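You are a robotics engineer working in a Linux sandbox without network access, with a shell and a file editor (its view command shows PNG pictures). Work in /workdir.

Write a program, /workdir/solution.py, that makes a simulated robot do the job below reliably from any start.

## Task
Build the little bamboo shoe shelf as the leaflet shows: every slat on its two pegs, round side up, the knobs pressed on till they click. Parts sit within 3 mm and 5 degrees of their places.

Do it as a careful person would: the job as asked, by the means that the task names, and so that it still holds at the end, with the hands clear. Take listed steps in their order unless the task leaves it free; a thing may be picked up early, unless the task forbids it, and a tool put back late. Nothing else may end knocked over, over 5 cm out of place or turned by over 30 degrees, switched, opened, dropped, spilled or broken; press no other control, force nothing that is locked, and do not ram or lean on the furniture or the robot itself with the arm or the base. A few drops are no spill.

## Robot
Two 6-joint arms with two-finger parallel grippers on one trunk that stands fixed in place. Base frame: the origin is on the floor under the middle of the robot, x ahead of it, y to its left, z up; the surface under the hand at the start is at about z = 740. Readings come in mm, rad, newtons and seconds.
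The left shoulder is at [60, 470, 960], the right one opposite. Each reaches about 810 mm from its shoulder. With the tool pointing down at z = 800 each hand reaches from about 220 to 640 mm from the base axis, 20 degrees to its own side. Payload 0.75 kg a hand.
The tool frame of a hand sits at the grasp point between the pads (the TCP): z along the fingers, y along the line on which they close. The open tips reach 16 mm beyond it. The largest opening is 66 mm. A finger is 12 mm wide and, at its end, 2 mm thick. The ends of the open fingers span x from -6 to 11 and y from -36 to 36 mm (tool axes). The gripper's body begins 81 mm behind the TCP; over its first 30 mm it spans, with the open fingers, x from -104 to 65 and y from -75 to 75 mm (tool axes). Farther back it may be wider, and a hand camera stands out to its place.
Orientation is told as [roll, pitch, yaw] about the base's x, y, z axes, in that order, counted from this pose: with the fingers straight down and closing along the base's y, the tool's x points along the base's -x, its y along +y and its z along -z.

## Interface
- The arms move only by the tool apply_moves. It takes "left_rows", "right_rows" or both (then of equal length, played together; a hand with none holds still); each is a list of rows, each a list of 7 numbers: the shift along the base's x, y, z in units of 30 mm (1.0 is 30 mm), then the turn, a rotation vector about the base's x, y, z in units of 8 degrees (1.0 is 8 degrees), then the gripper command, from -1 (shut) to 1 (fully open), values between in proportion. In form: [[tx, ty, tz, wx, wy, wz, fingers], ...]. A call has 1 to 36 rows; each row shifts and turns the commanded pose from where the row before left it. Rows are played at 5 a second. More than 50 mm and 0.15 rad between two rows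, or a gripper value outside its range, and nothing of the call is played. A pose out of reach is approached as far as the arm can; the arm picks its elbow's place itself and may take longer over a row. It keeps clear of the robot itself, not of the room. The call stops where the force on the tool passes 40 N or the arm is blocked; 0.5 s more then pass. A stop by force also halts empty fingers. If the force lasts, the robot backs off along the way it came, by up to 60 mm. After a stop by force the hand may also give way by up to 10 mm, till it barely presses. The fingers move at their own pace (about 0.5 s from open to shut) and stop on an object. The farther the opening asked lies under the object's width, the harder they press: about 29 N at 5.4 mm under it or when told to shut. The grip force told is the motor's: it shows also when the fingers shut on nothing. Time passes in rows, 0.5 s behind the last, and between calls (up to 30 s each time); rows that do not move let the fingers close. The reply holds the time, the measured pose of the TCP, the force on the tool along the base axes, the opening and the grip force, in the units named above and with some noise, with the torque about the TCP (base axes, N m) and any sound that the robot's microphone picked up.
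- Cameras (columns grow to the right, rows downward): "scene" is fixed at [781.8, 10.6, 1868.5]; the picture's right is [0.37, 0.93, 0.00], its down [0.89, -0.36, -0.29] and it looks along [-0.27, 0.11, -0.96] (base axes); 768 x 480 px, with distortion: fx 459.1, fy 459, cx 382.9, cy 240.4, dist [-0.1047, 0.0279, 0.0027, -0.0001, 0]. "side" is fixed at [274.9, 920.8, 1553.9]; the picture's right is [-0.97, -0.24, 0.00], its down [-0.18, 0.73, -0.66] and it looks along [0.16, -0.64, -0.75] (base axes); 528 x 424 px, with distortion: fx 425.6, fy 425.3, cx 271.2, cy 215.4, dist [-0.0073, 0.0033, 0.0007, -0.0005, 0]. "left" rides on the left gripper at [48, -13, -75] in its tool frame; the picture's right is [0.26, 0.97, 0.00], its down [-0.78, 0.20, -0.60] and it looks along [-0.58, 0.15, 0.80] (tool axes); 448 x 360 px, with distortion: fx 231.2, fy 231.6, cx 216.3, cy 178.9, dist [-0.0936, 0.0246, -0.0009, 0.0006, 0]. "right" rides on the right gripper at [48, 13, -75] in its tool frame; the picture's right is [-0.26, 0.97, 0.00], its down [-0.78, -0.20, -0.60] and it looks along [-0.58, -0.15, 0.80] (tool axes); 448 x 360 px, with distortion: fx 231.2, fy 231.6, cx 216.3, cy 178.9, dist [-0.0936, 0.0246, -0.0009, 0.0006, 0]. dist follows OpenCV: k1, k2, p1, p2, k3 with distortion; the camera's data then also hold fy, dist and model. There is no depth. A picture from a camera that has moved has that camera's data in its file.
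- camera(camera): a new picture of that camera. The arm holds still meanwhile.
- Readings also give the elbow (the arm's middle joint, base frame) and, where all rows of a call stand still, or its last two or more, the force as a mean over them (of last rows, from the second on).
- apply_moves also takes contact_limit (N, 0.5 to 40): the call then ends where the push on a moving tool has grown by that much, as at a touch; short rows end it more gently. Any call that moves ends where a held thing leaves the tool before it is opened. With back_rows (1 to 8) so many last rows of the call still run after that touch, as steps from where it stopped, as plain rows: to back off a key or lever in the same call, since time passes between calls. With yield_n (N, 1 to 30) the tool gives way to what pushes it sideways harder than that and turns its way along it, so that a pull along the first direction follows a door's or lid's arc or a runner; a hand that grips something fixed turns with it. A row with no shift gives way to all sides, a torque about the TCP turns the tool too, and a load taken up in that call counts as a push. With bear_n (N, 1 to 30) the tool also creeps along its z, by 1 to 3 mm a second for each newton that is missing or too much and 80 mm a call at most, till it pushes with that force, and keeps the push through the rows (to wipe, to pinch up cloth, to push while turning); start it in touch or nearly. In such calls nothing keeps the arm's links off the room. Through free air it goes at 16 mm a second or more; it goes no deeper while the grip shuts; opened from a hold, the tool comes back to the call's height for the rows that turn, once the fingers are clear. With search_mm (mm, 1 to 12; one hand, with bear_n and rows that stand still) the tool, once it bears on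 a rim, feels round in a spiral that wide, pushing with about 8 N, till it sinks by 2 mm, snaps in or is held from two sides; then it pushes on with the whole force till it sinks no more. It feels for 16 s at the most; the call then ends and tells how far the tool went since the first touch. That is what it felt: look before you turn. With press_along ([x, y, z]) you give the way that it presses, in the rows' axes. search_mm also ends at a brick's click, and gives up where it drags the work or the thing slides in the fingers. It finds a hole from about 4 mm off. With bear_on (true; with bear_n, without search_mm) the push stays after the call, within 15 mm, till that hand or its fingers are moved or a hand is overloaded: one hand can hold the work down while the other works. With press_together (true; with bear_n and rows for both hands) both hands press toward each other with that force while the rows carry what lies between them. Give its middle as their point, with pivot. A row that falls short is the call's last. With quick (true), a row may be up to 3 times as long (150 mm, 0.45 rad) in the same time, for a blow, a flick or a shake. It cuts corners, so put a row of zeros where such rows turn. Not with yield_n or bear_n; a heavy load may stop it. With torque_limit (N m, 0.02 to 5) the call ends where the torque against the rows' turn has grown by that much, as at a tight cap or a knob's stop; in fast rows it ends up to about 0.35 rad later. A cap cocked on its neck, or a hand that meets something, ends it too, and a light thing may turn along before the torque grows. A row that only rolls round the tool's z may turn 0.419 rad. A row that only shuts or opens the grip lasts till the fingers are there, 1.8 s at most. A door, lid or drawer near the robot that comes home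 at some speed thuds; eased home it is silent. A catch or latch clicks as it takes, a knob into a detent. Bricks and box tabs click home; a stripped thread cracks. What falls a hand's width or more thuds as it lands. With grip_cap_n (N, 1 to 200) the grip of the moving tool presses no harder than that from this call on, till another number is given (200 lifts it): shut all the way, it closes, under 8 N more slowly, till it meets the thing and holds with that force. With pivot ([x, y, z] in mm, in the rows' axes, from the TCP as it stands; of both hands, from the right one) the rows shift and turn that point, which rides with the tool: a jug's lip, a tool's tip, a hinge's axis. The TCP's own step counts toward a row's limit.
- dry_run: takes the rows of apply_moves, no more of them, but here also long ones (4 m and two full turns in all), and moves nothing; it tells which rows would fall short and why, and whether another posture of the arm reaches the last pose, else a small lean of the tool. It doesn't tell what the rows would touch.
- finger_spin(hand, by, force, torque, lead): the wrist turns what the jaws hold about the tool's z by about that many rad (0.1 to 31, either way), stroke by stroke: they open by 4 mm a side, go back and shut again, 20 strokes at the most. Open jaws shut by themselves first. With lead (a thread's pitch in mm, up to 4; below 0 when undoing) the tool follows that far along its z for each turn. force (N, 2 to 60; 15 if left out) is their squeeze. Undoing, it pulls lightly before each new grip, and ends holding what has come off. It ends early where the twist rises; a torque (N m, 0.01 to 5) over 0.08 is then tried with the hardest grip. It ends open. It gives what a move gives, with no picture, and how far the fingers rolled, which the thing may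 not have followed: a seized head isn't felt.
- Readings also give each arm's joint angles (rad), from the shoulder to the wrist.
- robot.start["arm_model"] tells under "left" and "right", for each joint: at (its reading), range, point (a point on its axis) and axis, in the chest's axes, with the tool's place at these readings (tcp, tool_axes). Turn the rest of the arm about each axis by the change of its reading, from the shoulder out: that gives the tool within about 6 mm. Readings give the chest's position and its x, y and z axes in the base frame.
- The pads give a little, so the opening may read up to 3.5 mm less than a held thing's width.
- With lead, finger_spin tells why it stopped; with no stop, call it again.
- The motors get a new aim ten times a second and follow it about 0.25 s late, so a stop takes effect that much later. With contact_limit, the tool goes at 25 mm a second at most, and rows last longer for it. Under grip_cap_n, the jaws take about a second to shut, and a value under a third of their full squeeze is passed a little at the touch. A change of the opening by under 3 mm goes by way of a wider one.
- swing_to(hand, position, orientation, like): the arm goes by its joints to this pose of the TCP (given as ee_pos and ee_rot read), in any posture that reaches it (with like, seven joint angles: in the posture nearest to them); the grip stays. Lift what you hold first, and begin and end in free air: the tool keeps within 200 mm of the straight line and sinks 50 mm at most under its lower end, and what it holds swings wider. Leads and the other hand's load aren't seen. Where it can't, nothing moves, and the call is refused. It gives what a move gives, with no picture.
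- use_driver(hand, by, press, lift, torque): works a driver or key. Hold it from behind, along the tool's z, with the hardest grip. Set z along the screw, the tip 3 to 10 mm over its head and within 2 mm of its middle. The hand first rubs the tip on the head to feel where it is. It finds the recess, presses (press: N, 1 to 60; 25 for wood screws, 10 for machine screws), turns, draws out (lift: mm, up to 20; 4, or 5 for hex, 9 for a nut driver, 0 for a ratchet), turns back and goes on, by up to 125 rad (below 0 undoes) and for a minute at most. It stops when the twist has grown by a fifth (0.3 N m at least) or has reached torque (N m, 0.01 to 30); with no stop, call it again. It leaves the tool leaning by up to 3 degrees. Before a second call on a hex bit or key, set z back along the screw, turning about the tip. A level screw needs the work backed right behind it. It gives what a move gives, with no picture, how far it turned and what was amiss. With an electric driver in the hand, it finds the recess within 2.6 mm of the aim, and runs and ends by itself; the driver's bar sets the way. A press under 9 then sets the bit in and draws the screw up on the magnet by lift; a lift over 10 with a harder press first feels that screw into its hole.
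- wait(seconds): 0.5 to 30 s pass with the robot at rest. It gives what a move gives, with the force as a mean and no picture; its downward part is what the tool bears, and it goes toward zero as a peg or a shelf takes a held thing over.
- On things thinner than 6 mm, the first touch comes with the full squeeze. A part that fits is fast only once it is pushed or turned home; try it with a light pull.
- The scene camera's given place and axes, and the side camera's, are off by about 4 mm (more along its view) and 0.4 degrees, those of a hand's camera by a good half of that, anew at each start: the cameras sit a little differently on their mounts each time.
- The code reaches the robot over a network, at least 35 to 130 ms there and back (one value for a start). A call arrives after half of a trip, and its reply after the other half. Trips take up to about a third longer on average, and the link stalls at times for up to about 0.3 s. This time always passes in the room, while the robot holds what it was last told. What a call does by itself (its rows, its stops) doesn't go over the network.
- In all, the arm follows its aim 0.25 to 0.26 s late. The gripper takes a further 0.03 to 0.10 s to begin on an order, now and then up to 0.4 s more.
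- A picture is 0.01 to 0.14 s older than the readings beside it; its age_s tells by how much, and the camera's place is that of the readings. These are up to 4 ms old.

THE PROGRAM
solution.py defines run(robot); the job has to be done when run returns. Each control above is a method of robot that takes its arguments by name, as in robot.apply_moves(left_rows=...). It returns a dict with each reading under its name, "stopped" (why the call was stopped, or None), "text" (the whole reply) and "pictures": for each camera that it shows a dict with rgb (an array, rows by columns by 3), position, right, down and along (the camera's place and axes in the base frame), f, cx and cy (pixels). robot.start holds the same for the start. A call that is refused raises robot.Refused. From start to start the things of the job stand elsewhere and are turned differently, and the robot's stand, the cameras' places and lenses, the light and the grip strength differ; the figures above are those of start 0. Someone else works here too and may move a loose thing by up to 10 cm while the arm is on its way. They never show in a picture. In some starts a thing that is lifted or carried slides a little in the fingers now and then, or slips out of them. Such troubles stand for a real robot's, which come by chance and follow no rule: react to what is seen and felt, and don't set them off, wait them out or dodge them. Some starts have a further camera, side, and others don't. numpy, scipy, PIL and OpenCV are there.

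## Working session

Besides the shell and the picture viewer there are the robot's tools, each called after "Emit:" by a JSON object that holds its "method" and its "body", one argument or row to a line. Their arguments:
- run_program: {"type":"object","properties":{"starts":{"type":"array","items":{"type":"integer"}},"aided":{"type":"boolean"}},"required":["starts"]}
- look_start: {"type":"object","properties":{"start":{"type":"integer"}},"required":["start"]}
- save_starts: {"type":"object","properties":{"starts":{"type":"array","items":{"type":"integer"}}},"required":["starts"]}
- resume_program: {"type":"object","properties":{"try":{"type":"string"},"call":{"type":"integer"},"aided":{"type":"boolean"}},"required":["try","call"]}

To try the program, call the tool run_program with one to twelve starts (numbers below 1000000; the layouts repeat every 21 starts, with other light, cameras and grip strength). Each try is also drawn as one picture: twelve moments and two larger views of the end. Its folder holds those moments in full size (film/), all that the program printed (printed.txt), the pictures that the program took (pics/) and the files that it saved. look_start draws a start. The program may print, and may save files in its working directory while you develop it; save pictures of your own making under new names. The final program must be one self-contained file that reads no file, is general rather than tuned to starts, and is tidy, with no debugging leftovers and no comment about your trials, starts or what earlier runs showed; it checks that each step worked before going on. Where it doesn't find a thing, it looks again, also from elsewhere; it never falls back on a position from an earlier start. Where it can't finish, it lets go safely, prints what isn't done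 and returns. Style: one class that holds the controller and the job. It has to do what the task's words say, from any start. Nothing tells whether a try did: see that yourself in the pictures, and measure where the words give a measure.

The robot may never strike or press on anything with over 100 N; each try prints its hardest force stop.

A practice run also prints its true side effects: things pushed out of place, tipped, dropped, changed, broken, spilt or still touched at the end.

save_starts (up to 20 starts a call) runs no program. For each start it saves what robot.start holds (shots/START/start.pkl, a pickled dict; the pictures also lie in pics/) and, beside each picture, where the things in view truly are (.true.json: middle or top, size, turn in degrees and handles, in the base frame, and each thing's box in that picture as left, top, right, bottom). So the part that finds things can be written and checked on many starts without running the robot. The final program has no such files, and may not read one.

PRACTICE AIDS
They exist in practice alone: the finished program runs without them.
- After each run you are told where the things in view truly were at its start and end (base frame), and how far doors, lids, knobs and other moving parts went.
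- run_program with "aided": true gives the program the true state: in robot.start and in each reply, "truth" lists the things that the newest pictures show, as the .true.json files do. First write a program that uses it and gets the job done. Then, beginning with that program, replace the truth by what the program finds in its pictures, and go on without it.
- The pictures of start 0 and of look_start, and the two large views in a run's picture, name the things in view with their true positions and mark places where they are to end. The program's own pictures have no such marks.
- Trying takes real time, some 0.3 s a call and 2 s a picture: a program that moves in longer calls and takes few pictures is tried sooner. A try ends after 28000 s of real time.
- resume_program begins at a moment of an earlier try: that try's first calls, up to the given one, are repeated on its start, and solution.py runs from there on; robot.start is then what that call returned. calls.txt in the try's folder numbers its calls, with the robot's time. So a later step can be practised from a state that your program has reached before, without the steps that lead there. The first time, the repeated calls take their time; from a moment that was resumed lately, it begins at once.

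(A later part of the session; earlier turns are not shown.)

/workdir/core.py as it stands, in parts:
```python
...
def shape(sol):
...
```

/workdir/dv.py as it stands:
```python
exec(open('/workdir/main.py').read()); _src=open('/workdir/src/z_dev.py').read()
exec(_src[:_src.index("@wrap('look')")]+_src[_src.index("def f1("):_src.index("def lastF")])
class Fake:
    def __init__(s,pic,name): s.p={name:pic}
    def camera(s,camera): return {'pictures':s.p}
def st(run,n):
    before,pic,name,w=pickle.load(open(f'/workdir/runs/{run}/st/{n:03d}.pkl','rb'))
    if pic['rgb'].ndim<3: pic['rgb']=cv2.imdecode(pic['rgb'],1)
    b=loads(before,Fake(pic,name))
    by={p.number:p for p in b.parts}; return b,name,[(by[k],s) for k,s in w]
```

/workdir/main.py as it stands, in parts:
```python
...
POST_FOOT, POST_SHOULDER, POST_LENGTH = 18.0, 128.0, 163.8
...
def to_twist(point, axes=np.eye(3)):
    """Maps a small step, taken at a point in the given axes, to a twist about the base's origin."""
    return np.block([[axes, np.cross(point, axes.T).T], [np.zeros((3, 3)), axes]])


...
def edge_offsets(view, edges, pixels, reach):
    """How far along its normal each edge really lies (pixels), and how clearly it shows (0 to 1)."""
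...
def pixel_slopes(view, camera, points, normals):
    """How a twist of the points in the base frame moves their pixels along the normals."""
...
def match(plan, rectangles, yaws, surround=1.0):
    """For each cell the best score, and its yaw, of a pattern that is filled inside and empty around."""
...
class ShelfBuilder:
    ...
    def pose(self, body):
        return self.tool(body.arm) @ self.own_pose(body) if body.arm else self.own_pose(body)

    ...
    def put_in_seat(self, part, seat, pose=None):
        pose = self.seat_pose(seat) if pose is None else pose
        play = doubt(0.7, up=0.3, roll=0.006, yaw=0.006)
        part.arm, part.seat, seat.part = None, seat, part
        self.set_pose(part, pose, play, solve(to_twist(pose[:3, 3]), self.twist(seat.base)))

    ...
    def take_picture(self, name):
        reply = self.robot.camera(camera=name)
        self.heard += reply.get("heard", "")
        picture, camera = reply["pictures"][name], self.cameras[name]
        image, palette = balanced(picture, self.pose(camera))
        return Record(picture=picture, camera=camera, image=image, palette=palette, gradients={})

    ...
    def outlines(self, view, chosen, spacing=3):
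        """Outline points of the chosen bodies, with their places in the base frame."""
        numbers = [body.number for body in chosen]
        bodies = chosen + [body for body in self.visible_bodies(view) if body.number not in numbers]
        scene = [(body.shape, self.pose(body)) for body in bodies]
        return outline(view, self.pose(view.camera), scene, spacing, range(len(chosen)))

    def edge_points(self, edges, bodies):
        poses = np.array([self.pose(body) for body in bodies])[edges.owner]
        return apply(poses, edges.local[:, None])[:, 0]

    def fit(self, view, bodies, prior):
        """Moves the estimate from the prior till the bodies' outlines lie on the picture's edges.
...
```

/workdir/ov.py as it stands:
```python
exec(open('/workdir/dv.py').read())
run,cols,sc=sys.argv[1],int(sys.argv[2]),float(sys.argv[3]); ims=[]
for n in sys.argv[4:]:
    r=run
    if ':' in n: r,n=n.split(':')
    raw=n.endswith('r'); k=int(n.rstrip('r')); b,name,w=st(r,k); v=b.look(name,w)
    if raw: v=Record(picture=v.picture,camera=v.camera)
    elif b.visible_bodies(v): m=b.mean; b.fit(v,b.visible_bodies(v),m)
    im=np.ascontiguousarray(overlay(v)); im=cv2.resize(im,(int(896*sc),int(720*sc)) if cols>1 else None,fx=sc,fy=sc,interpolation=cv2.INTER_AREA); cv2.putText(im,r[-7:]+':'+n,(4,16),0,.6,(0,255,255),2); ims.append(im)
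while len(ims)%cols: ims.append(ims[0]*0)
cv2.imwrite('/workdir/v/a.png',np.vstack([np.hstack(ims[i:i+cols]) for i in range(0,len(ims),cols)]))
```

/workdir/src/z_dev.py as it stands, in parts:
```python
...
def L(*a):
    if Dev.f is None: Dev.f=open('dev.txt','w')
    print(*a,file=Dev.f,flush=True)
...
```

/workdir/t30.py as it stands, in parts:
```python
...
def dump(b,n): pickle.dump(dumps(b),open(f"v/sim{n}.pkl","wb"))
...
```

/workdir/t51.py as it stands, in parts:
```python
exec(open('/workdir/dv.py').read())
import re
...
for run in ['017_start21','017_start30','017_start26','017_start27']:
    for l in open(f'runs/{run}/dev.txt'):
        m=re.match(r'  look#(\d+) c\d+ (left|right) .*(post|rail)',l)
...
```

```bash
cd /workdir && export OMP_NUM_THREADS=1 && cat > t52.py <<'E'
exec(open('/workdir/dv.py').read())
import re,glob
SH=float(os.environ.get('SH',128))
def shape_rows(L,sol):
    r=np.hypot(L[:,0],L[:,1]); z=L[:,2]; rad=np.c_[L[:,:2]/r[:,None],0*z]; up=np.array([0,0,1.])
    body=r>9; ten=(~body)&(z>100); D=[]
    for k in (18,45,73,100,128): D.append(rad*(body*np.maximum(0,1-abs(z-k)/27.5))[:,None])
    D.append(up*(body&(z>SH-.05))[:,None]); D.append(up*(body&(z<18.05))[:,None])
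    D.append(rad*(ten&(z<POST_LENGTH-3.3))[:,None]); D.append(up*(ten&(z>POST_LENGTH-.05))[:,None]); D.append(rad*(ten*np.clip((z-POST_LENGTH+3.4)/3.4,0,1))[:,None]); D.append(up*(ten&(abs(z-POST_LENGTH+3.4)<.05))[:,None]); D.append(up*(ten&(z<SH+.05))[:,None])
    return np.stack(D,1)
names='r18 r45 r73 r100 r128 zsh zbot rten ztip rtip zcham zbase'.split()
out=[]
for run in sys.argv[2:]:
    for l in open(f'runs/{run}/dev.txt'):
        m=re.match(r'  look#(\d+) c\d+ (left|right) agree (\S+)',l)
        if not m or float(m[3])<.8 or int(m[1])<45 or int(m[1])%2: continue
        b,name,w=st(run,int(m[1])); C=b.pose(b.cameras[name])
        posts=[s.part for s in b.steps[1] if s.part and norm(b.pose(s.part)[:3,3]+[0,0,128]-C[:3,3])<230]
        if not posts or any(s.part for s in b.steps[2]): continue
        for p in posts: b.put_in_seat(p,p.seat,b.pose(b.frame)@p.seat.place)
        v=b.take_picture(name); bodies=posts+[b.frame]+[s.part for s in b.steps[0]]; prior=b.mean
        b.fit(v,bodies,prior); cov,sup=b.fit(v,bodies,prior)
        if b.frame.number not in sup or sup[b.frame.number].points<60: continue
        e=b.outlines(v,bodies); P=b.edge_points(e,bodies); pix,sl=pixel_slopes(v,b.pose(v.camera),P,e.normal)
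        off,cl=edge_offsets(v,e,pix,np.maximum(3,1.8*e.scale))
        J=np.c_[sl@to_twist(C[:3,3]),np.zeros((len(pix),4*len(posts))),np.eye(9)[e.material]-np.eye(9)[e.behind]]; S=np.zeros((len(pix),12))
        for i,p in enumerate(posts):
            k=e.owner==i; J[k,6+4*i:10+4*i]=(sl[k]@to_twist(b.pose(p)[:3,3]))[:,[0,1,3,4]]
            # undo the fitted height of the post
            dz=(b.pose(b.frame)@p.seat.place)[2,3]-b.pose(p)[2,3]; off[k]-=sl[k,2]*dz
            S[k]=np.einsum('npk,nk->np',shape_rows(e.local[k],0)@b.pose(p)[:3,:3].T,sl[k,:3])
        pr=np.r_[[5]*3,[.03]*3,[.7,.7,.006,.006]*len(posts),[.15]*9]
        out.append((J,S,off,cl/np.maximum(1,e.scale/3)**2,pr))
pickle.dump(out,open(sys.argv[1],'wb')); print(len(out))
E
cat > t53.py <<'E'
import pickle,sys,numpy as np
np.set_printoptions(suppress=True,precision=2,linewidth=200)
names='r18 r45 r73 r100 r128 zsh zbot rten ztip rtip zcham zbase'.split()
D=[pickle.load(open(f,'rb')) for f in sys.argv[1:]]
for data in D+[sum(D,[])]:
    s=np.zeros(12); X=[np.zeros(d[0].shape[1]) for d in data]
    for it in range(12):
        H=np.eye(12)*1.; g=np.zeros(12); keep=[]
        for (J,S,o,w,pr),x in zip(data,X):
            W=w/(1+((o-J@x-S@s)*np.sqrt(w)/(2 if it<3 else .6))**2)/.3
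            A=(J.T*W)@J+np.diag(pr**-2); B=(J.T*W)@S; a=(J.T*W)@o; Ai=np.linalg.inv(A)
            H+=(S.T*W)@S-B.T@Ai@B; g+=(S.T*W)@o-B.T@Ai@a; keep.append((Ai,a,B))
        s=np.linalg.solve(H,g); X=[Ai@(a-B@s) for Ai,a,B in keep]
    print(' '.join(f'{n}:{v:.2f}({e:.2f})' for n,v,e in zip(names,s,np.sqrt(np.diag(np.linalg.inv(H))))))
E
(python3 t52.py v/p1.pkl 017_start21 017_start26 017_start30 & python3 t52.py v/p2.pkl 017_start27 017_start29 017_start23; wait); python3 t53.py v/p1.pkl v/p2.pkl
```

```text
33
75
r18:0.35(0.18) r45:-0.06(0.08) r73:0.28(0.06) r100:0.29(0.05) r128:0.24(0.05) zsh:-1.36(0.17) zbot:0.00(1.00) rten:0.18(0.03) ztip:-0.27(0.12) rtip:0.29(0.11) zcham:0.16(0.27) zbase:0.37(0.18)
r18:0.46(0.08) r45:0.12(0.04) r73:0.34(0.04) r100:0.36(0.04) r128:0.29(0.04) zsh:-1.73(0.18) zbot:0.00(1.00) rten:0.18(0.03) ztip:-0.26(0.11) rtip:0.07(0.09) zcham:-0.16(0.23) zbase:0.20(0.18)
r18:0.44(0.08) r45:0.08(0.04) r73:0.33(0.03) r100:0.34(0.03) r128:0.27(0.03) zsh:-1.57(0.13) zbot:0.00(1.00) rten:0.18(0.02) ztip:-0.28(0.08) rtip:0.16(0.07) zcham:-0.03(0.18) zbase:0.26(0.13)
```

```bash
cd /workdir && awk '/PICK c353/{f=1} /PICK c403/{f=0} f' runs/017_start28/dev.txt | cut -c1-150 | tail -42; echo; awk '/PICK c785/{f=1} /PICK c841/{f=0} f' runs/017_start24/dev.txt | cut -c1-150 | tail -22
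```

```text
   load moved [0.3 -0.2 0.8][0.2 0.1 0.3] open 22.3
    ease c373-374 [-0.3 1.4 0.6]>[0.6 0.1 0.4][-0.1 0.0 -0.0]
  look#120 c375 left agree 0.95 n10 frame23:0.99/0.73/111 post28:0.72/0.57/116 1.2s
   load moved [2.3 -1.0 -0.7][0.7 1.1 -0.5] open 22.3
    to c376 [2.6 0.9 -9.1][0.6 -1.1 -0.6] left [-3.2 2.5 -8.3][0.4 1.1 0.0] F[4 -2 19]
   SEAT off [5.5 -3.4 21.2] F[4 -2 19]
  look#121 c378 left agree 0.92 n11 frame23:0.96/0.75/103 post28:0.71/0.57/136 1.8s
   load moved [1.1 0.8 2.4][-0.1 10.4 -0.8] open 22.3
    to c379 [0.0 0.0 5.5][0.0 0.0 0.0] left [-0.5 -0.1 -2.4][-0.2 -0.1 -0.1] F[-0 -1 -7]
  look#122 c380 left agree 0.93 n11 frame23:0.97/0.76/93 post28:0.70/0.55/136 1.7s
   load moved [0.1 -0.1 -0.1][0.3 -0.1 0.7] open 22.3
    ease c380-382 [-5.4 2.0 -4.5]>[-1.2 -3.2 3.0][0.3 -0.8 0.5][-0.0 0.0 -0.0]
  look#123 c383 left agree 0.95 n11 frame23:1.00/0.78/89 post28:0.72/0.59/143 2.2s
   load moved [2.1 -1.0 0.2][1.5 3.7 0.3] open 22.3
    ease c383-387 [1.4 -0.2 1.4]>[-0.0 0.9 -0.3][-0.7 -1.7 -0.2][0.6 -0.1 -0.5][-0.9 -0.2 0.4][0.0 -0.2 0.2]
  look#124 c388 left agree 0.93 n11 frame23:1.00/0.80/101 post28:0.64/0.50/120 1.8s
   load moved [0.0 0.1 0.0][0.1 -0.1 0.1] open 22.3
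    to c389 [-0.9 -0.2 -8.4][-0.0 -0.1 0.3] left [0.6 1.1 -0.3][-0.1 -0.0 -0.2] F[1 -1 5]
    to c390 [0.6 1.1 -7.3][-0.1 -0.0 -0.2] left [-0.3 0.3 0.1][-0.1 0.1 0.1] F[0 -1 5]
    to c391 [-0.3 0.3 -6.9][-0.1 0.1 0.1] left [0.7 -0.5 -0.3][-0.1 0.1 0.1] F[1 -1 5]
   SEAT off [-0.5 0.7 -0.8] F[1 -1 5]
  look#125 c393 left agree 0.93 n11 frame23:0.99/0.85/112 post28:0.64/0.53/114 1.7s
   load moved [-0.2 0.0 -0.6][-0.4 -1.5 0.1] open 22.3
   opening 34 c394 -> 34.3 0.0
    to c395 [-15.5 -4.2 52.6][0.0 0.0 0.0] left [1.2 3.5 -4.0][0.2 0.5 0.4] F[1 -0 -7]
  look#126 c396 left agree 0.84 n12 post28:0.18/0.10/78 4.0s
   sight moved [-0.1 -0.1 -0.0][-0.0 -0.0 0.0]
TROUBLE 396 a post isn't where it was
   opening 34 c397 -> 34.3 0.1
    to c398 [-16.2 -3.6 52.4][0.0 0.0 0.0] left [-0.5 -2.0 1.5][-0.2 -0.2 0.0] F[1 -0 -7]
   travel left c398-399 q[1.35 -0.30 1.75 0.00 1.69 0.00] left [-1.2 -0.3 -0.5][1.0 0.9 0.2]
  look#127 c400 scene agree 0.97 n21  0.5s
SURVEY 400 [('post28', 'lost')]
TROUBLE 400 no post can be brought to its place
  look#128 c401 scene agree 0.96 n21  0.3s
SURVEY 401 [('post28', 'lost')]
TROUBLE 401 no post can be brought to its place
  look#129 c402 scene agree 0.96 n21  0.5s
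SURVEY 402 [('post28', 'lost')]
TROUBLE 402 no post can be brought to its place
  look#130 c403 scene agree 0.96 n21  0.5s
SURVEY 403 [('post28', '[380 284 758 -0]')]

    ease c823-825 [-5.5 1.0 -3.2]>[-0.7 0.1 0.5][0.3 0.2 1.9][-0.1 0.1 0.0]
  look#264 c826 left agree 0.96 n12 frame23:1.00/0.85/59 post28:0.75/0.57/145 1.9s
   load moved [2.3 -0.8 -0.6][1.2 2.2 -0.3] open 22.4
    ease c826-828 [2.7 1.0 2.2]>[1.5 -1.6 -1.3][-0.4 0.2 0.7][-0.0 0.0 -0.1]
  look#265 c829 left agree 0.96 n12 frame23:1.00/0.84/78 post28:0.66/0.53/119 1.4s
   load moved [-0.1 -0.1 0.0][-0.2 -0.1 -0.3] open 22.1
    to c830 [-0.5 0.3 -8.4][-0.2 0.2 -0.4] left [-0.1 -0.0 -1.4][-0.2 -0.4 0.2] F[0 -0 4]
    to c831 [-0.1 -0.0 -8.4][-0.2 -0.4 0.2] left [-0.4 0.6 -0.2][-0.0 0.2 0.0] F[1 0 4]
    to c832 [-0.4 0.6 -7.2][-0.0 0.2 0.0] left [-2.2 -1.4 -1.5][0.3 0.6 -0.1] F[4 -5 13]
   SEAT off [3.5 0.4 0.5] F[4 -5 13]
  look#266 c834 left agree 0.96 n12 frame23:1.00/0.81/82 post28:0.72/0.54/120 1.3s
   load moved [0.1 0.1 -0.1][-0.4 1.7 0.1] open 22.3
   opening 34 c835 -> 34.2 0.2
    to c836 [-17.3 -3.0 52.1][0.0 0.0 0.0] left [2.1 2.8 -4.1][0.5 -0.2 0.4] F[2 -2 -7]
  look#267 c837 left agree 0.80 n14 post28:0.27/0.14/78 slat32:0.11/0.11/64 4.1s
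   sight moved [0.1 0.0 -0.1][-0.0 0.0 -0.1]
TROUBLE 837 a post isn't where it was
   opening 34 c838 -> 34.2 0.0
    to c839 [-17.3 -2.1 52.2][0.0 0.0 0.0] left [-1.6 1.5 2.6][-0.4 -0.4 0.1] F[1 -0 -6]
   travel left c839-840 q[1.35 -0.30 1.75 0.00 1.69 0.00] left [1.0 -4.9 -4.2][0.8 0.8 -0.7]
  look#268 c841 scene agree 0.96 n21  0.5s
SURVEY 841 [('post28', '[399 163 758 -0]')]
```

```bash
cd /workdir && export OMP_NUM_THREADS=1 && python3 ov.py 017_start28 4 0.5 117 119 120 121 123 124 125 126
```

```text
(no output)
```

View /workdir/v/a.png

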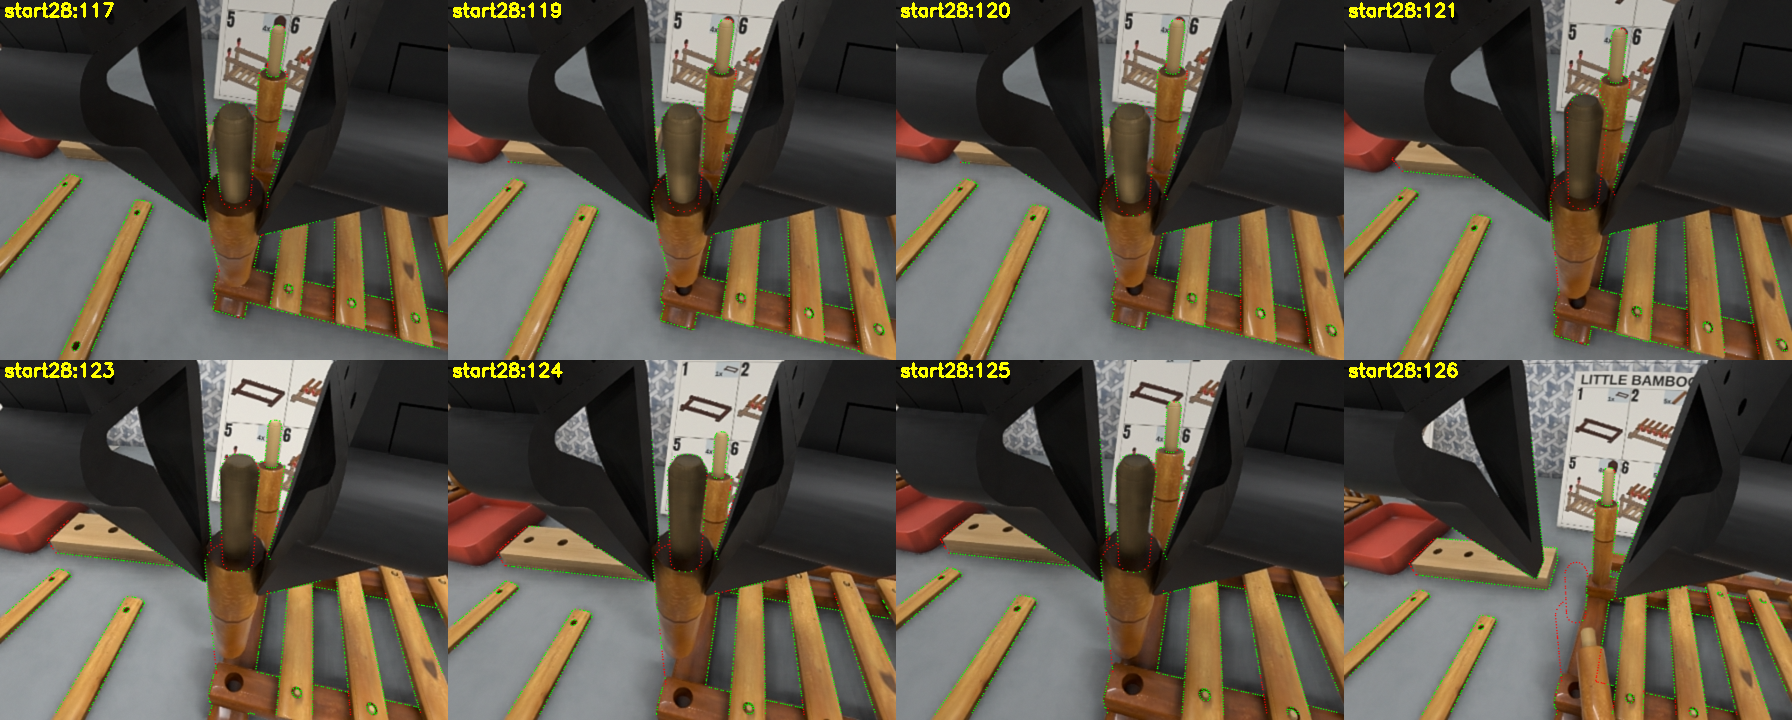

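```bash
cd /workdir; ls; wc -l src/*.py; cat src/a_geometry.py
```

```text
__pycache__
ba0.py
ba1.py
core.py
dv.py
e.py
lg.sh
lib0.py
main.py
mk.sh
mont.py
ov.py
pics
rs.sh
runs
shots
sm.py
solution.py
src
src_bak1
src_bak2
start0
sub.py
t1.py
t10.py
t11.py
t12.py
t13.py
t14.py
t15.py
t16.py
t17.py
t18.py
t19.py
t2.py
t20.py
t21.py
t22.py
t23.py
t24.py
t25.py
t26.py
t27.py
t3.py
t30.py
t31.py
t32.py
t33.py
t34.py
t35.py
t36.py
t37.py
t38.py
t39.py
t4.py
t40.py
t41.py
t42.py
t43.py
t44.py
t45.py
t46.py
t47.py
t48.py
t49.py
t5.py
t50.py
t51.py
t52.py
t53.py
t6.pkl
t6.py
t7.py
t8.py
t9.py
v
vis.py
  297 src/a_geometry.py
  235 src/b_vision.py
  316 src/c_state.py
   92 src/d_motion.py
   82 src/e_survey.py
  225 src/f_plan.py
  345 src/g_job.py
   13 src/x1.py
    2 src/x2.py
   15 src/x3.py
    4 src/x4.py
   12 src/x5.py
  110 src/z_dev.py
 1748 total
"""Builds the little bamboo shoe shelf with two soft arms.

The arms' readings are too rough for pegs and holes, so every picture is compared, edge by edge,
with models of the parts. One Kalman filter keeps the poses of the parts, the mounts of the cameras
and the errors of the arms. Lengths are in mm, angles in rad, poses are 4 x 4 matrices.
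"""
from itertools import product
from types import SimpleNamespace as Record

import cv2
import numpy as np
from numpy.linalg import inv, norm, solve
from scipy.ndimage import gaussian_filter1d
from scipy.optimize import linear_sum_assignment
from scipy.spatial import ConvexHull
from scipy.spatial.transform import Rotation

X, Y, Z = range(3)
DEG = np.pi / 180
TABLE_Z = 740.0

# A part's origin is the middle of its underside. Slats run along x, rails along y, posts along z.
RAIL_X, HOLE_Y, PEG_PITCH = 68.0, 145.0, 50.0
FRAME_TOP, RAIL_TOP, SLAT_TOP, PEG_LENGTH = 35.8, 19.8, 8.4, 10.3
POST_FOOT, POST_SHOULDER, POST_LENGTH = 18.0, 128.0, 163.8
HOLDER_PITCH, HOLDER_TOP = 56.0, 25.0
WIDTH = {"slat": 23.4, "rail": 26.5, "post": 23.1, "knob": 22.5}
MARKS = {"slat": [(-RAIL_X, 0, 0), (RAIL_X, 0, 0)], "rail": [(0, -HOLE_Y, 0), (0, HOLE_Y, 0)],
         "post": [(0, 0, 0)], "knob": [(0, 0, 0)]}

UPPER_ARM, ELBOW_OFFSET, FOREARM, HAND_LENGTH = 300.0, 59.5, 300.0, 199.7
STRAIGHT_ELBOW = np.arctan2(ELBOW_OFFSET, UPPER_ARM)
JOINT_LOW = np.array([-2.9, -1.4, STRAIGHT_ELBOW + 0.33, -2.9, 0.22, -2.98])
JOINT_HIGH = np.array([2.9, 1.19, 2.9, 2.9, 2.13, 2.98])
JOINT_SLACK = np.array([0.06, 0.01, 0.06, 0.06, 0.05, 0.05])
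FRICTION = np.array([3.3, 21, 6, 3, 4, 5]) / 1000
RUN_UP = np.array([4, 14, 9, 7, 7, 7]) / 1000
FULL_OPENING = 66.0


# ---------------------------------------------------------------- poses

def shift(x=0.0, y=0.0, z=0.0):
    """Translation; like most helpers here it also takes arrays and then gives a stack of poses."""
    pose = np.zeros(np.broadcast(x, y, z).shape + (4, 4)) + np.eye(4)
    pose[..., X, 3], pose[..., Y, 3], pose[..., Z, 3] = x, y, z
    return pose


def turn(axis, angle):
    pose = shift(np.zeros(np.shape(angle)))
    i, j = (axis + 1) % 3, (axis + 2) % 3
    pose[..., i, i] = pose[..., j, j] = np.cos(angle)
    pose[..., j, i], pose[..., i, j] = np.sin(angle), -np.sin(angle)
    return pose


def flat(x, y, yaw, z=TABLE_Z):
    return shift(x, y, z) @ turn(Z, yaw)


def heading(pose):
    return np.arctan2(pose[1, 0] - pose[0, 1], pose[0, 0] + pose[1, 1])


def apply(pose, points):
    return np.asarray(points, float) @ np.swapaxes(pose[..., :3, :3], -1, -2) + pose[..., None, :3, 3]


def nudge(pose, step):
    """Shifts a pose by step[:3] and turns it about its own origin by the rotation vector step[3:]."""
    step = np.asarray(step, float)
    result = shift(*(pose[:3, 3] + step[..., :3]).T)
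    result[..., :3, :3] = Rotation.from_rotvec(step[..., 3:]).as_matrix() @ pose[:3, :3]
    return result


def gap(goal, pose):
    """The step that nudges pose onto goal."""
    return np.r_[goal[:3, 3] - pose[:3, 3], Rotation.from_matrix(goal[:3, :3] @ pose[:3, :3].T).as_rotvec()]


def to_twist(point, axes=np.eye(3)):
    """Maps a small step, taken at a point in the given axes, to a twist about the base's origin."""
    return np.block([[axes, np.cross(point, axes.T).T], [np.zeros((3, 3)), axes]])


def unit(vectors):
    return vectors / norm(vectors, axis=-1, keepdims=True)


# ---------------------------------------------------------------- arm

def links(angles):
    """Frames of the six joints and of the tool, seen from the shoulder."""
    offsets = [shift(), shift(), shift(ELBOW_OFFSET, 0, UPPER_ARM), shift(z=FOREARM), shift(), shift()]
    frames = [shift()]
    for offset, axis, angle in zip(offsets, (Z, Y, Y, Z, Y, Z), np.moveaxis(angles, -1, 0)):
        frames.append(frames[-1] @ offset @ turn(axis, angle))
    return frames[1:] + [frames[-1] @ shift(z=HAND_LENGTH)]


def joint_angles(tool):
    """Angles, elbow up, that give this tool pose as seen from the shoulder."""
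    x, y, z = np.moveaxis(tool[..., :3, 3] - HAND_LENGTH * tool[..., :3, 2], -1, 0)
    upper = np.hypot(UPPER_ARM, ELBOW_OFFSET)
    bend = np.arccos(np.clip((x * x + y * y + z * z - upper ** 2 - FOREARM ** 2) / (2 * upper * FOREARM), -1, 1))
    waist = np.arctan2(y, x)
    lean = np.arctan2(np.hypot(x, y), z) - np.arctan2(FOREARM * np.sin(bend), upper + FOREARM * np.cos(bend))
    wrist = turn(Y, -lean - bend) @ turn(Z, -waist) @ tool
    return np.stack([waist, lean - STRAIGHT_ELBOW, bend + STRAIGHT_ELBOW,
                     np.arctan2(wrist[..., 1, 2], wrist[..., 0, 2]), np.arccos(np.clip(wrist[..., 2, 2], -1, 1)),
                     np.arctan2(wrist[..., 2, 1], -wrist[..., 2, 0])], -1)


def joint_axes(frames):
    return [frame[..., :3, axis] for frame, axis in zip(frames, (Z, Y, Y, Z, Y, Z))]


def gravity_torques(angles):
    """Rough torques (N m) that the arm's own weight puts on its joints."""
    frames = links(angles)
    places, axes = np.stack([frame[..., :3, 3] for frame in frames[:6]], -2), np.stack(joint_axes(frames), -2)
    centres = np.stack([places[..., 1:3, :].mean(-2), places[..., 2:4, :].mean(-2), places[..., 4, :],
                        apply(frames[6], [[-10, 0, -85]])[..., 0, :]], -2)
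    borne = 0.00981 * np.array([0.8, 0.8, 0.6, 0.55]) * (np.arange(6)[:, None] <= [1, 2, 4, 5])
    levers = borne @ centres - borne.sum(1)[:, None] * places
    return axes[..., Y] * levers[..., X] - axes[..., X] * levers[..., Y]


def hand_balls(side, opening):
    """Balls (x, y, z, radius, margin wanted) that cover a hand, in its tool frame."""
    finger = [(x, y, z, radius, 1) for xs, y, z, radius in (
        ((0, 8), 1, 15.5, 1), ((-1.5, 8.5), 2.6, 9, 2.2), ((-3, 8.5), 4.5, 2, 3.5), ((-4.5, 9), 6.5, -7, 4.5),
        ((-7, 10.5), 9, -19, 6), ((-12, 13), 13, -34, 9), ((-15, 18), 14, -56, 12)) for x in xs]
    balls = [(x, way * (y + opening / 2), z, radius, margin) for x, y, z, radius, margin in finger for way in (-1, 1)]
    balls += [(x, y, -91, 20, 5) for x in (-12, 12) for y in (-60, -30, 0, 30, 60)]
    balls += [(-82, 0, -103, 30, 5), (-50, 0, -100, 22, 5), (53, -13 * side, -82, 20, 5), (35, -13 * side, -98, 18, 5)]
    return np.array(balls + [(0, 0, z, 42, 8) for z in (-135, -168, -200)], float)


def ball_gaps(centres, radii, boxes):
    """Distance of each ball from the nearest of the boxes (pose, half size), up to 40."""
    points = np.ascontiguousarray(centres.reshape(-1, 3).T, np.float32)
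    nearest = np.full(points.shape[1], 1000, np.float32)
    low, high = points.min(1) - 40 - radii.max(), points.max(1) + 40 + radii.max()
    for pose, half in boxes:
        extent = np.abs(pose[:3, :3]) @ half
        if (pose[:3, 3] + extent > low).all() and (pose[:3, 3] - extent < high).all():
            back = inv(pose).astype(np.float32)
            beyond = np.abs(back[:3, :3] @ points + back[:3, 3:]) - half.astype(np.float32)[:, None]
            outside = np.sqrt(np.square(np.maximum(beyond, 0)).sum(0))
            nearest = np.minimum(nearest, outside + np.minimum(beyond.max(0), 0))
    return np.minimum(nearest.reshape(centres.shape[:-1]) - radii, 40)


# ---------------------------------------------------------------- ways to hold the parts

PAD = np.array([3.8, 0, 12.0])
FINGER_END = 16.5
BACK_OFF = 55.0
RELAY_COST = 8.0


def grasp_table(kind):
    """Tool poses in the part's frame, as approached and as held once the jaws have squared the part up.

    A tilt turns the tool about its closing line; a skew or lean turns that line, for parts at the edge of reach.
    """
    options = {
        "slat": [*product(range(-60, 61, 15), (-36, -24, -12, 0, 12, 24, 33, 40), [0], [0]),
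                 *product(range(-60, 61, 30), (-36, 24, 33, 40), (-44, -32, -20, 20, 32, 44), [0])],
        "rail": [*product(range(-75, 76, 15), (-36, -24, -12, 0, 12, 24, 33, 40), [0], [0]),
                 *product(range(-75, 76, 25), (-36, 24, 33, 40), [0], (-18, -12, -6, 6, 12, 18))],
        "post": [*product([112], (-66, -56, -46, 0, 10, 19), [0], [0]), *product([95], (0, 12, 24), [0], [0]),
                 *product([78], (12, 24, 32), [0], [0])],
        "knob": [*product([10], (-36, -24, -12, 0, 12, 24, 32, 38), [0], [0]),
                 *product([15], (-42, 44, 48, 52, 56), [0], [0])],
    }[kind]
    offset, tilt, skew, lean = (np.array(options) * [1, DEG, DEG, DEG]).T
    opening = (WIDTH[kind] + 12 * np.abs(np.sin(skew))) / np.cos(skew) + 11
    down = turn(Y, np.pi - tilt)
    if kind in ("post", "knob"):
        held = approach = shift(z=offset) @ down @ shift(*-PAD)
        cost = np.square(tilt / 0.5) if kind == "knob" else np.square(tilt / 0.7) + (112 - offset) / 40
    else:
        spot = turn(Z, np.pi / 2 * (kind == "rail")) @ shift(offset, 0, 1.2 + 2 * (kind == "rail") + 5 * abs(np.sin(tilt)))
        tip = down @ shift(-PAD[X], 0, -FINGER_END)
        held = spot @ tip
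        approach = spot @ shift(z=opening / 2 * np.abs(np.sin(lean))) @ turn(Z, skew) @ turn(X, lean) @ tip
        cost = np.square(tilt / 0.45) + np.square((offset + 30 * (kind == "slat")) / 45)
        cost += 3 * ((skew != 0) | (lean != 0)) + np.square(skew / 0.4) + np.square(lean / 0.15)
    spins = turn(Z, np.arange(0, 360, {"post": 15, "knob": 7.5}.get(kind, 180)) * DEG)
    return Record(approach=approach, held=held, opening=opening, cost=cost, skew=skew, lean=lean, spins=spins)


# ---------------------------------------------------------------- models of the parts

TABLE, DARK, LIGHT, PEG, HOLE, POST, KNOB, BLOCK, FINGER = range(9)
COLOURS = np.array([(128, 128, 128), (125, 62, 27), (200, 142, 60), (167, 130, 77), (32, 20, 12),
                    (150, 88, 32), (62, 38, 30), (170, 132, 82), (34, 34, 34)], float)


def contrast(inner, outer):
    """Channel weights that best tell two colours apart under changing light; zeros if they look alike."""
    spread = sum(colour[:, :, None] * colour[:, None] for colour in (inner, outer)) / 16 + 64 * np.eye(3) + 64
    weights = solve(spread, (inner - outer)[..., None])[..., 0]
    strength = (weights * (inner - outer)).sum(1, keepdims=True)
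    return weights * (strength > 3) / np.maximum(strength, 3)


def lathe(profile, x=0.0, y=0.0, z=0.0, sides=16):
    stretch = 2 / (1 + np.cos(np.pi / sides))
    return np.array([(x + stretch * radius * np.cos(angle), y + stretch * radius * np.sin(angle), z + height)
                     for radius, height in profile for angle in np.arange(sides) * 2 * np.pi / sides])


def beam(profile, half_length, axis, across=0.0, z=0.0):
    points = np.array([(end * half_length, across + side * width, z + height)
                       for width, height in profile for side in (-1, 1) for end in (-1, 1)])
    return points if axis == X else points[:, [1, 0, 2]]


def rail_solids(x=0.0, z=0.0):
    profile = [(12.6, 0), (13.23, 0.64), (13.23, 13.5), (12.3, 16.2), (10.6, 17.3), (2, 19.6)]
    holes = [(lathe([(6.4, 19.5), (6.4, 19.7)], x, end * HOLE_Y, z, 20), HOLE) for end in (-1, 1)]
    pegs = [(lathe([(2.82, 18.8), (2.82, 28.1), (2.0, 30.05)], x, k * PEG_PITCH, z, 12), PEG) for k in range(-2, 3)]
    return [(beam(profile, 161.5, Y, x, z), DARK)] + holes + pegs


def finger_solids(way):
    blade = [(x, y, 16) for x in (-1.1, 8.7) for y in (0, 1.8)]
    blade += [(x, y, -38) for x in (-19.4, 20.5) for y in (4.7, 21.8)]
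    root = [(x, y, z) for x, z in ((22, -34), (30, -45), (30, -58), (24, -90), (-27, -90), (-27, -50), (-21, -34))
            for y in (4, 25)]
    return [(np.array(blade) * [1, way, 1], FINGER), (np.array(root, float) * [1, way, 1], None)]


def box_balls(centre, half):
    """Balls (x, y, z, radius, margin wanted) in a row along a box."""
    radius, way = np.median(half), np.eye(3)[half.argmax()]
    length = half.max() - radius
    return [(*(centre + way * at), radius, 2) for at in np.linspace(-length, length, 2 + int(length / 9))]


def model(solids, boxes=()):
    """A shape made of convex solids (corners, material), with points along all edges that may show.

    A solid without material only hides things; light bamboo has dark ends. The boxes (centre, half size) are what the hands avoid.
    """
    shape = Record(solids=[], boxes=np.array(boxes, float).reshape(-1, 2, 3))
    samples = []
    for number, (corners, material) in enumerate(solids):
        hull = ConvexHull(corners)
        centre = (corners.min(0) + corners.max(0)) / 2
        shape.solids.append(Record(planes=np.unique(hull.equations.round(4), axis=0), corners=corners,
                                   centre=centre, radius=norm(corners - centre, axis=1).max(),
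                                   material=FINGER if material is None else material))
        normals, girth = hull.equations[:, :3], np.median(np.ptp(corners, axis=0))
        for face, corner in product(range(len(normals)), range(3)):
            other = hull.neighbors[face, corner]
            start, end = corners[np.delete(hull.simplices[face], corner)]
            length = norm(end - start)
            if material is not None and other > face and length > 0.5 and normals[face] @ normals[other] < 0.99999:
                count = max(1, round(length / 1.5))
                sides = [DARK if material == LIGHT and abs(normals[k, X]) > 0.99 else material for k in (face, other)]
                samples += [np.r_[start + (k + 0.5) / count * (end - start), (end - start) / length,
                                  normals[face], normals[other], number, *sides, girth] for k in range(count)]
    shape.samples, shape.balls = np.array(samples), np.array([ball for box in shape.boxes for ball in box_balls(*box)])
    return shape


def models():
    cross_bar = [(14, 0), (14.6, 0.64), (14.6, 11.2), (12.7, 13.2), (9.3, 14.1)]
    slat = [(11.7, 0), (11.7, 5.03), (10.05, 6.8), (7, 7.7), (2, 8.37)]
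    post = [(lathe([(11.54, POST_FOOT), (11.54, POST_SHOULDER)], sides=24), POST),
            (lathe([(5.33, POST_SHOULDER), (5.33, POST_LENGTH - 3.4), (3.76, POST_LENGTH)]), PEG),
            (lathe([(3.76, 0), (5.33, 3.8), (5.33, POST_FOOT + 1)]), PEG)]
    return {
        "frame": model(rail_solids(-RAIL_X, 15.7) + rail_solids(RAIL_X, 15.7)
                       + [(beam(cross_bar, 93.7, X, end * HOLE_Y), DARK) for end in (-1, 1)],
                       [box for way in (-1, 1) for box in (((way * RAIL_X, 0, 18), (13.5, 162, 18)),
                                                           ((way * RAIL_X, 0, 41), (3, 103, 5)),
                                                           ((0, way * HOLE_Y, 8), (94, 15, 8)))]),
        "rail": model(rail_solids(), [((0, 0, 10), (13.3, 162, 10)), ((0, 0, 25), (3, 103, 5))]),
        "slat": model([(beam(slat, 84.8, X), LIGHT)]
                      + [(lathe([(3.33, 8.2), (3.33, 8.5)], end * RAIL_X), HOLE) for end in (-1, 1)],
                      [((0, 0, 4.2), (85, 11.7, 4.2))]),
        "post": model(post, [((0, 0, 72), (11.5, 11.5, 54)), ((0, 0, 82), (5.4, 5.4, 82))]),
        "knob": model([(lathe([(11.4, 0), (11.4, 19.5), (7, 25.5)], sides=24), KNOB)],
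                      [((0, 0, 13), (11.4, 11.4, 13))]),
        "holder": model([(beam([(33.7, 0), (33.7, HOLDER_TOP)], 111, Y), BLOCK)], [((0, 0, 12.5), (34, 111, 12.5))]),
        "finger-": model(finger_solids(-1)),
        "finger+": model(finger_solids(1)),
    }
```

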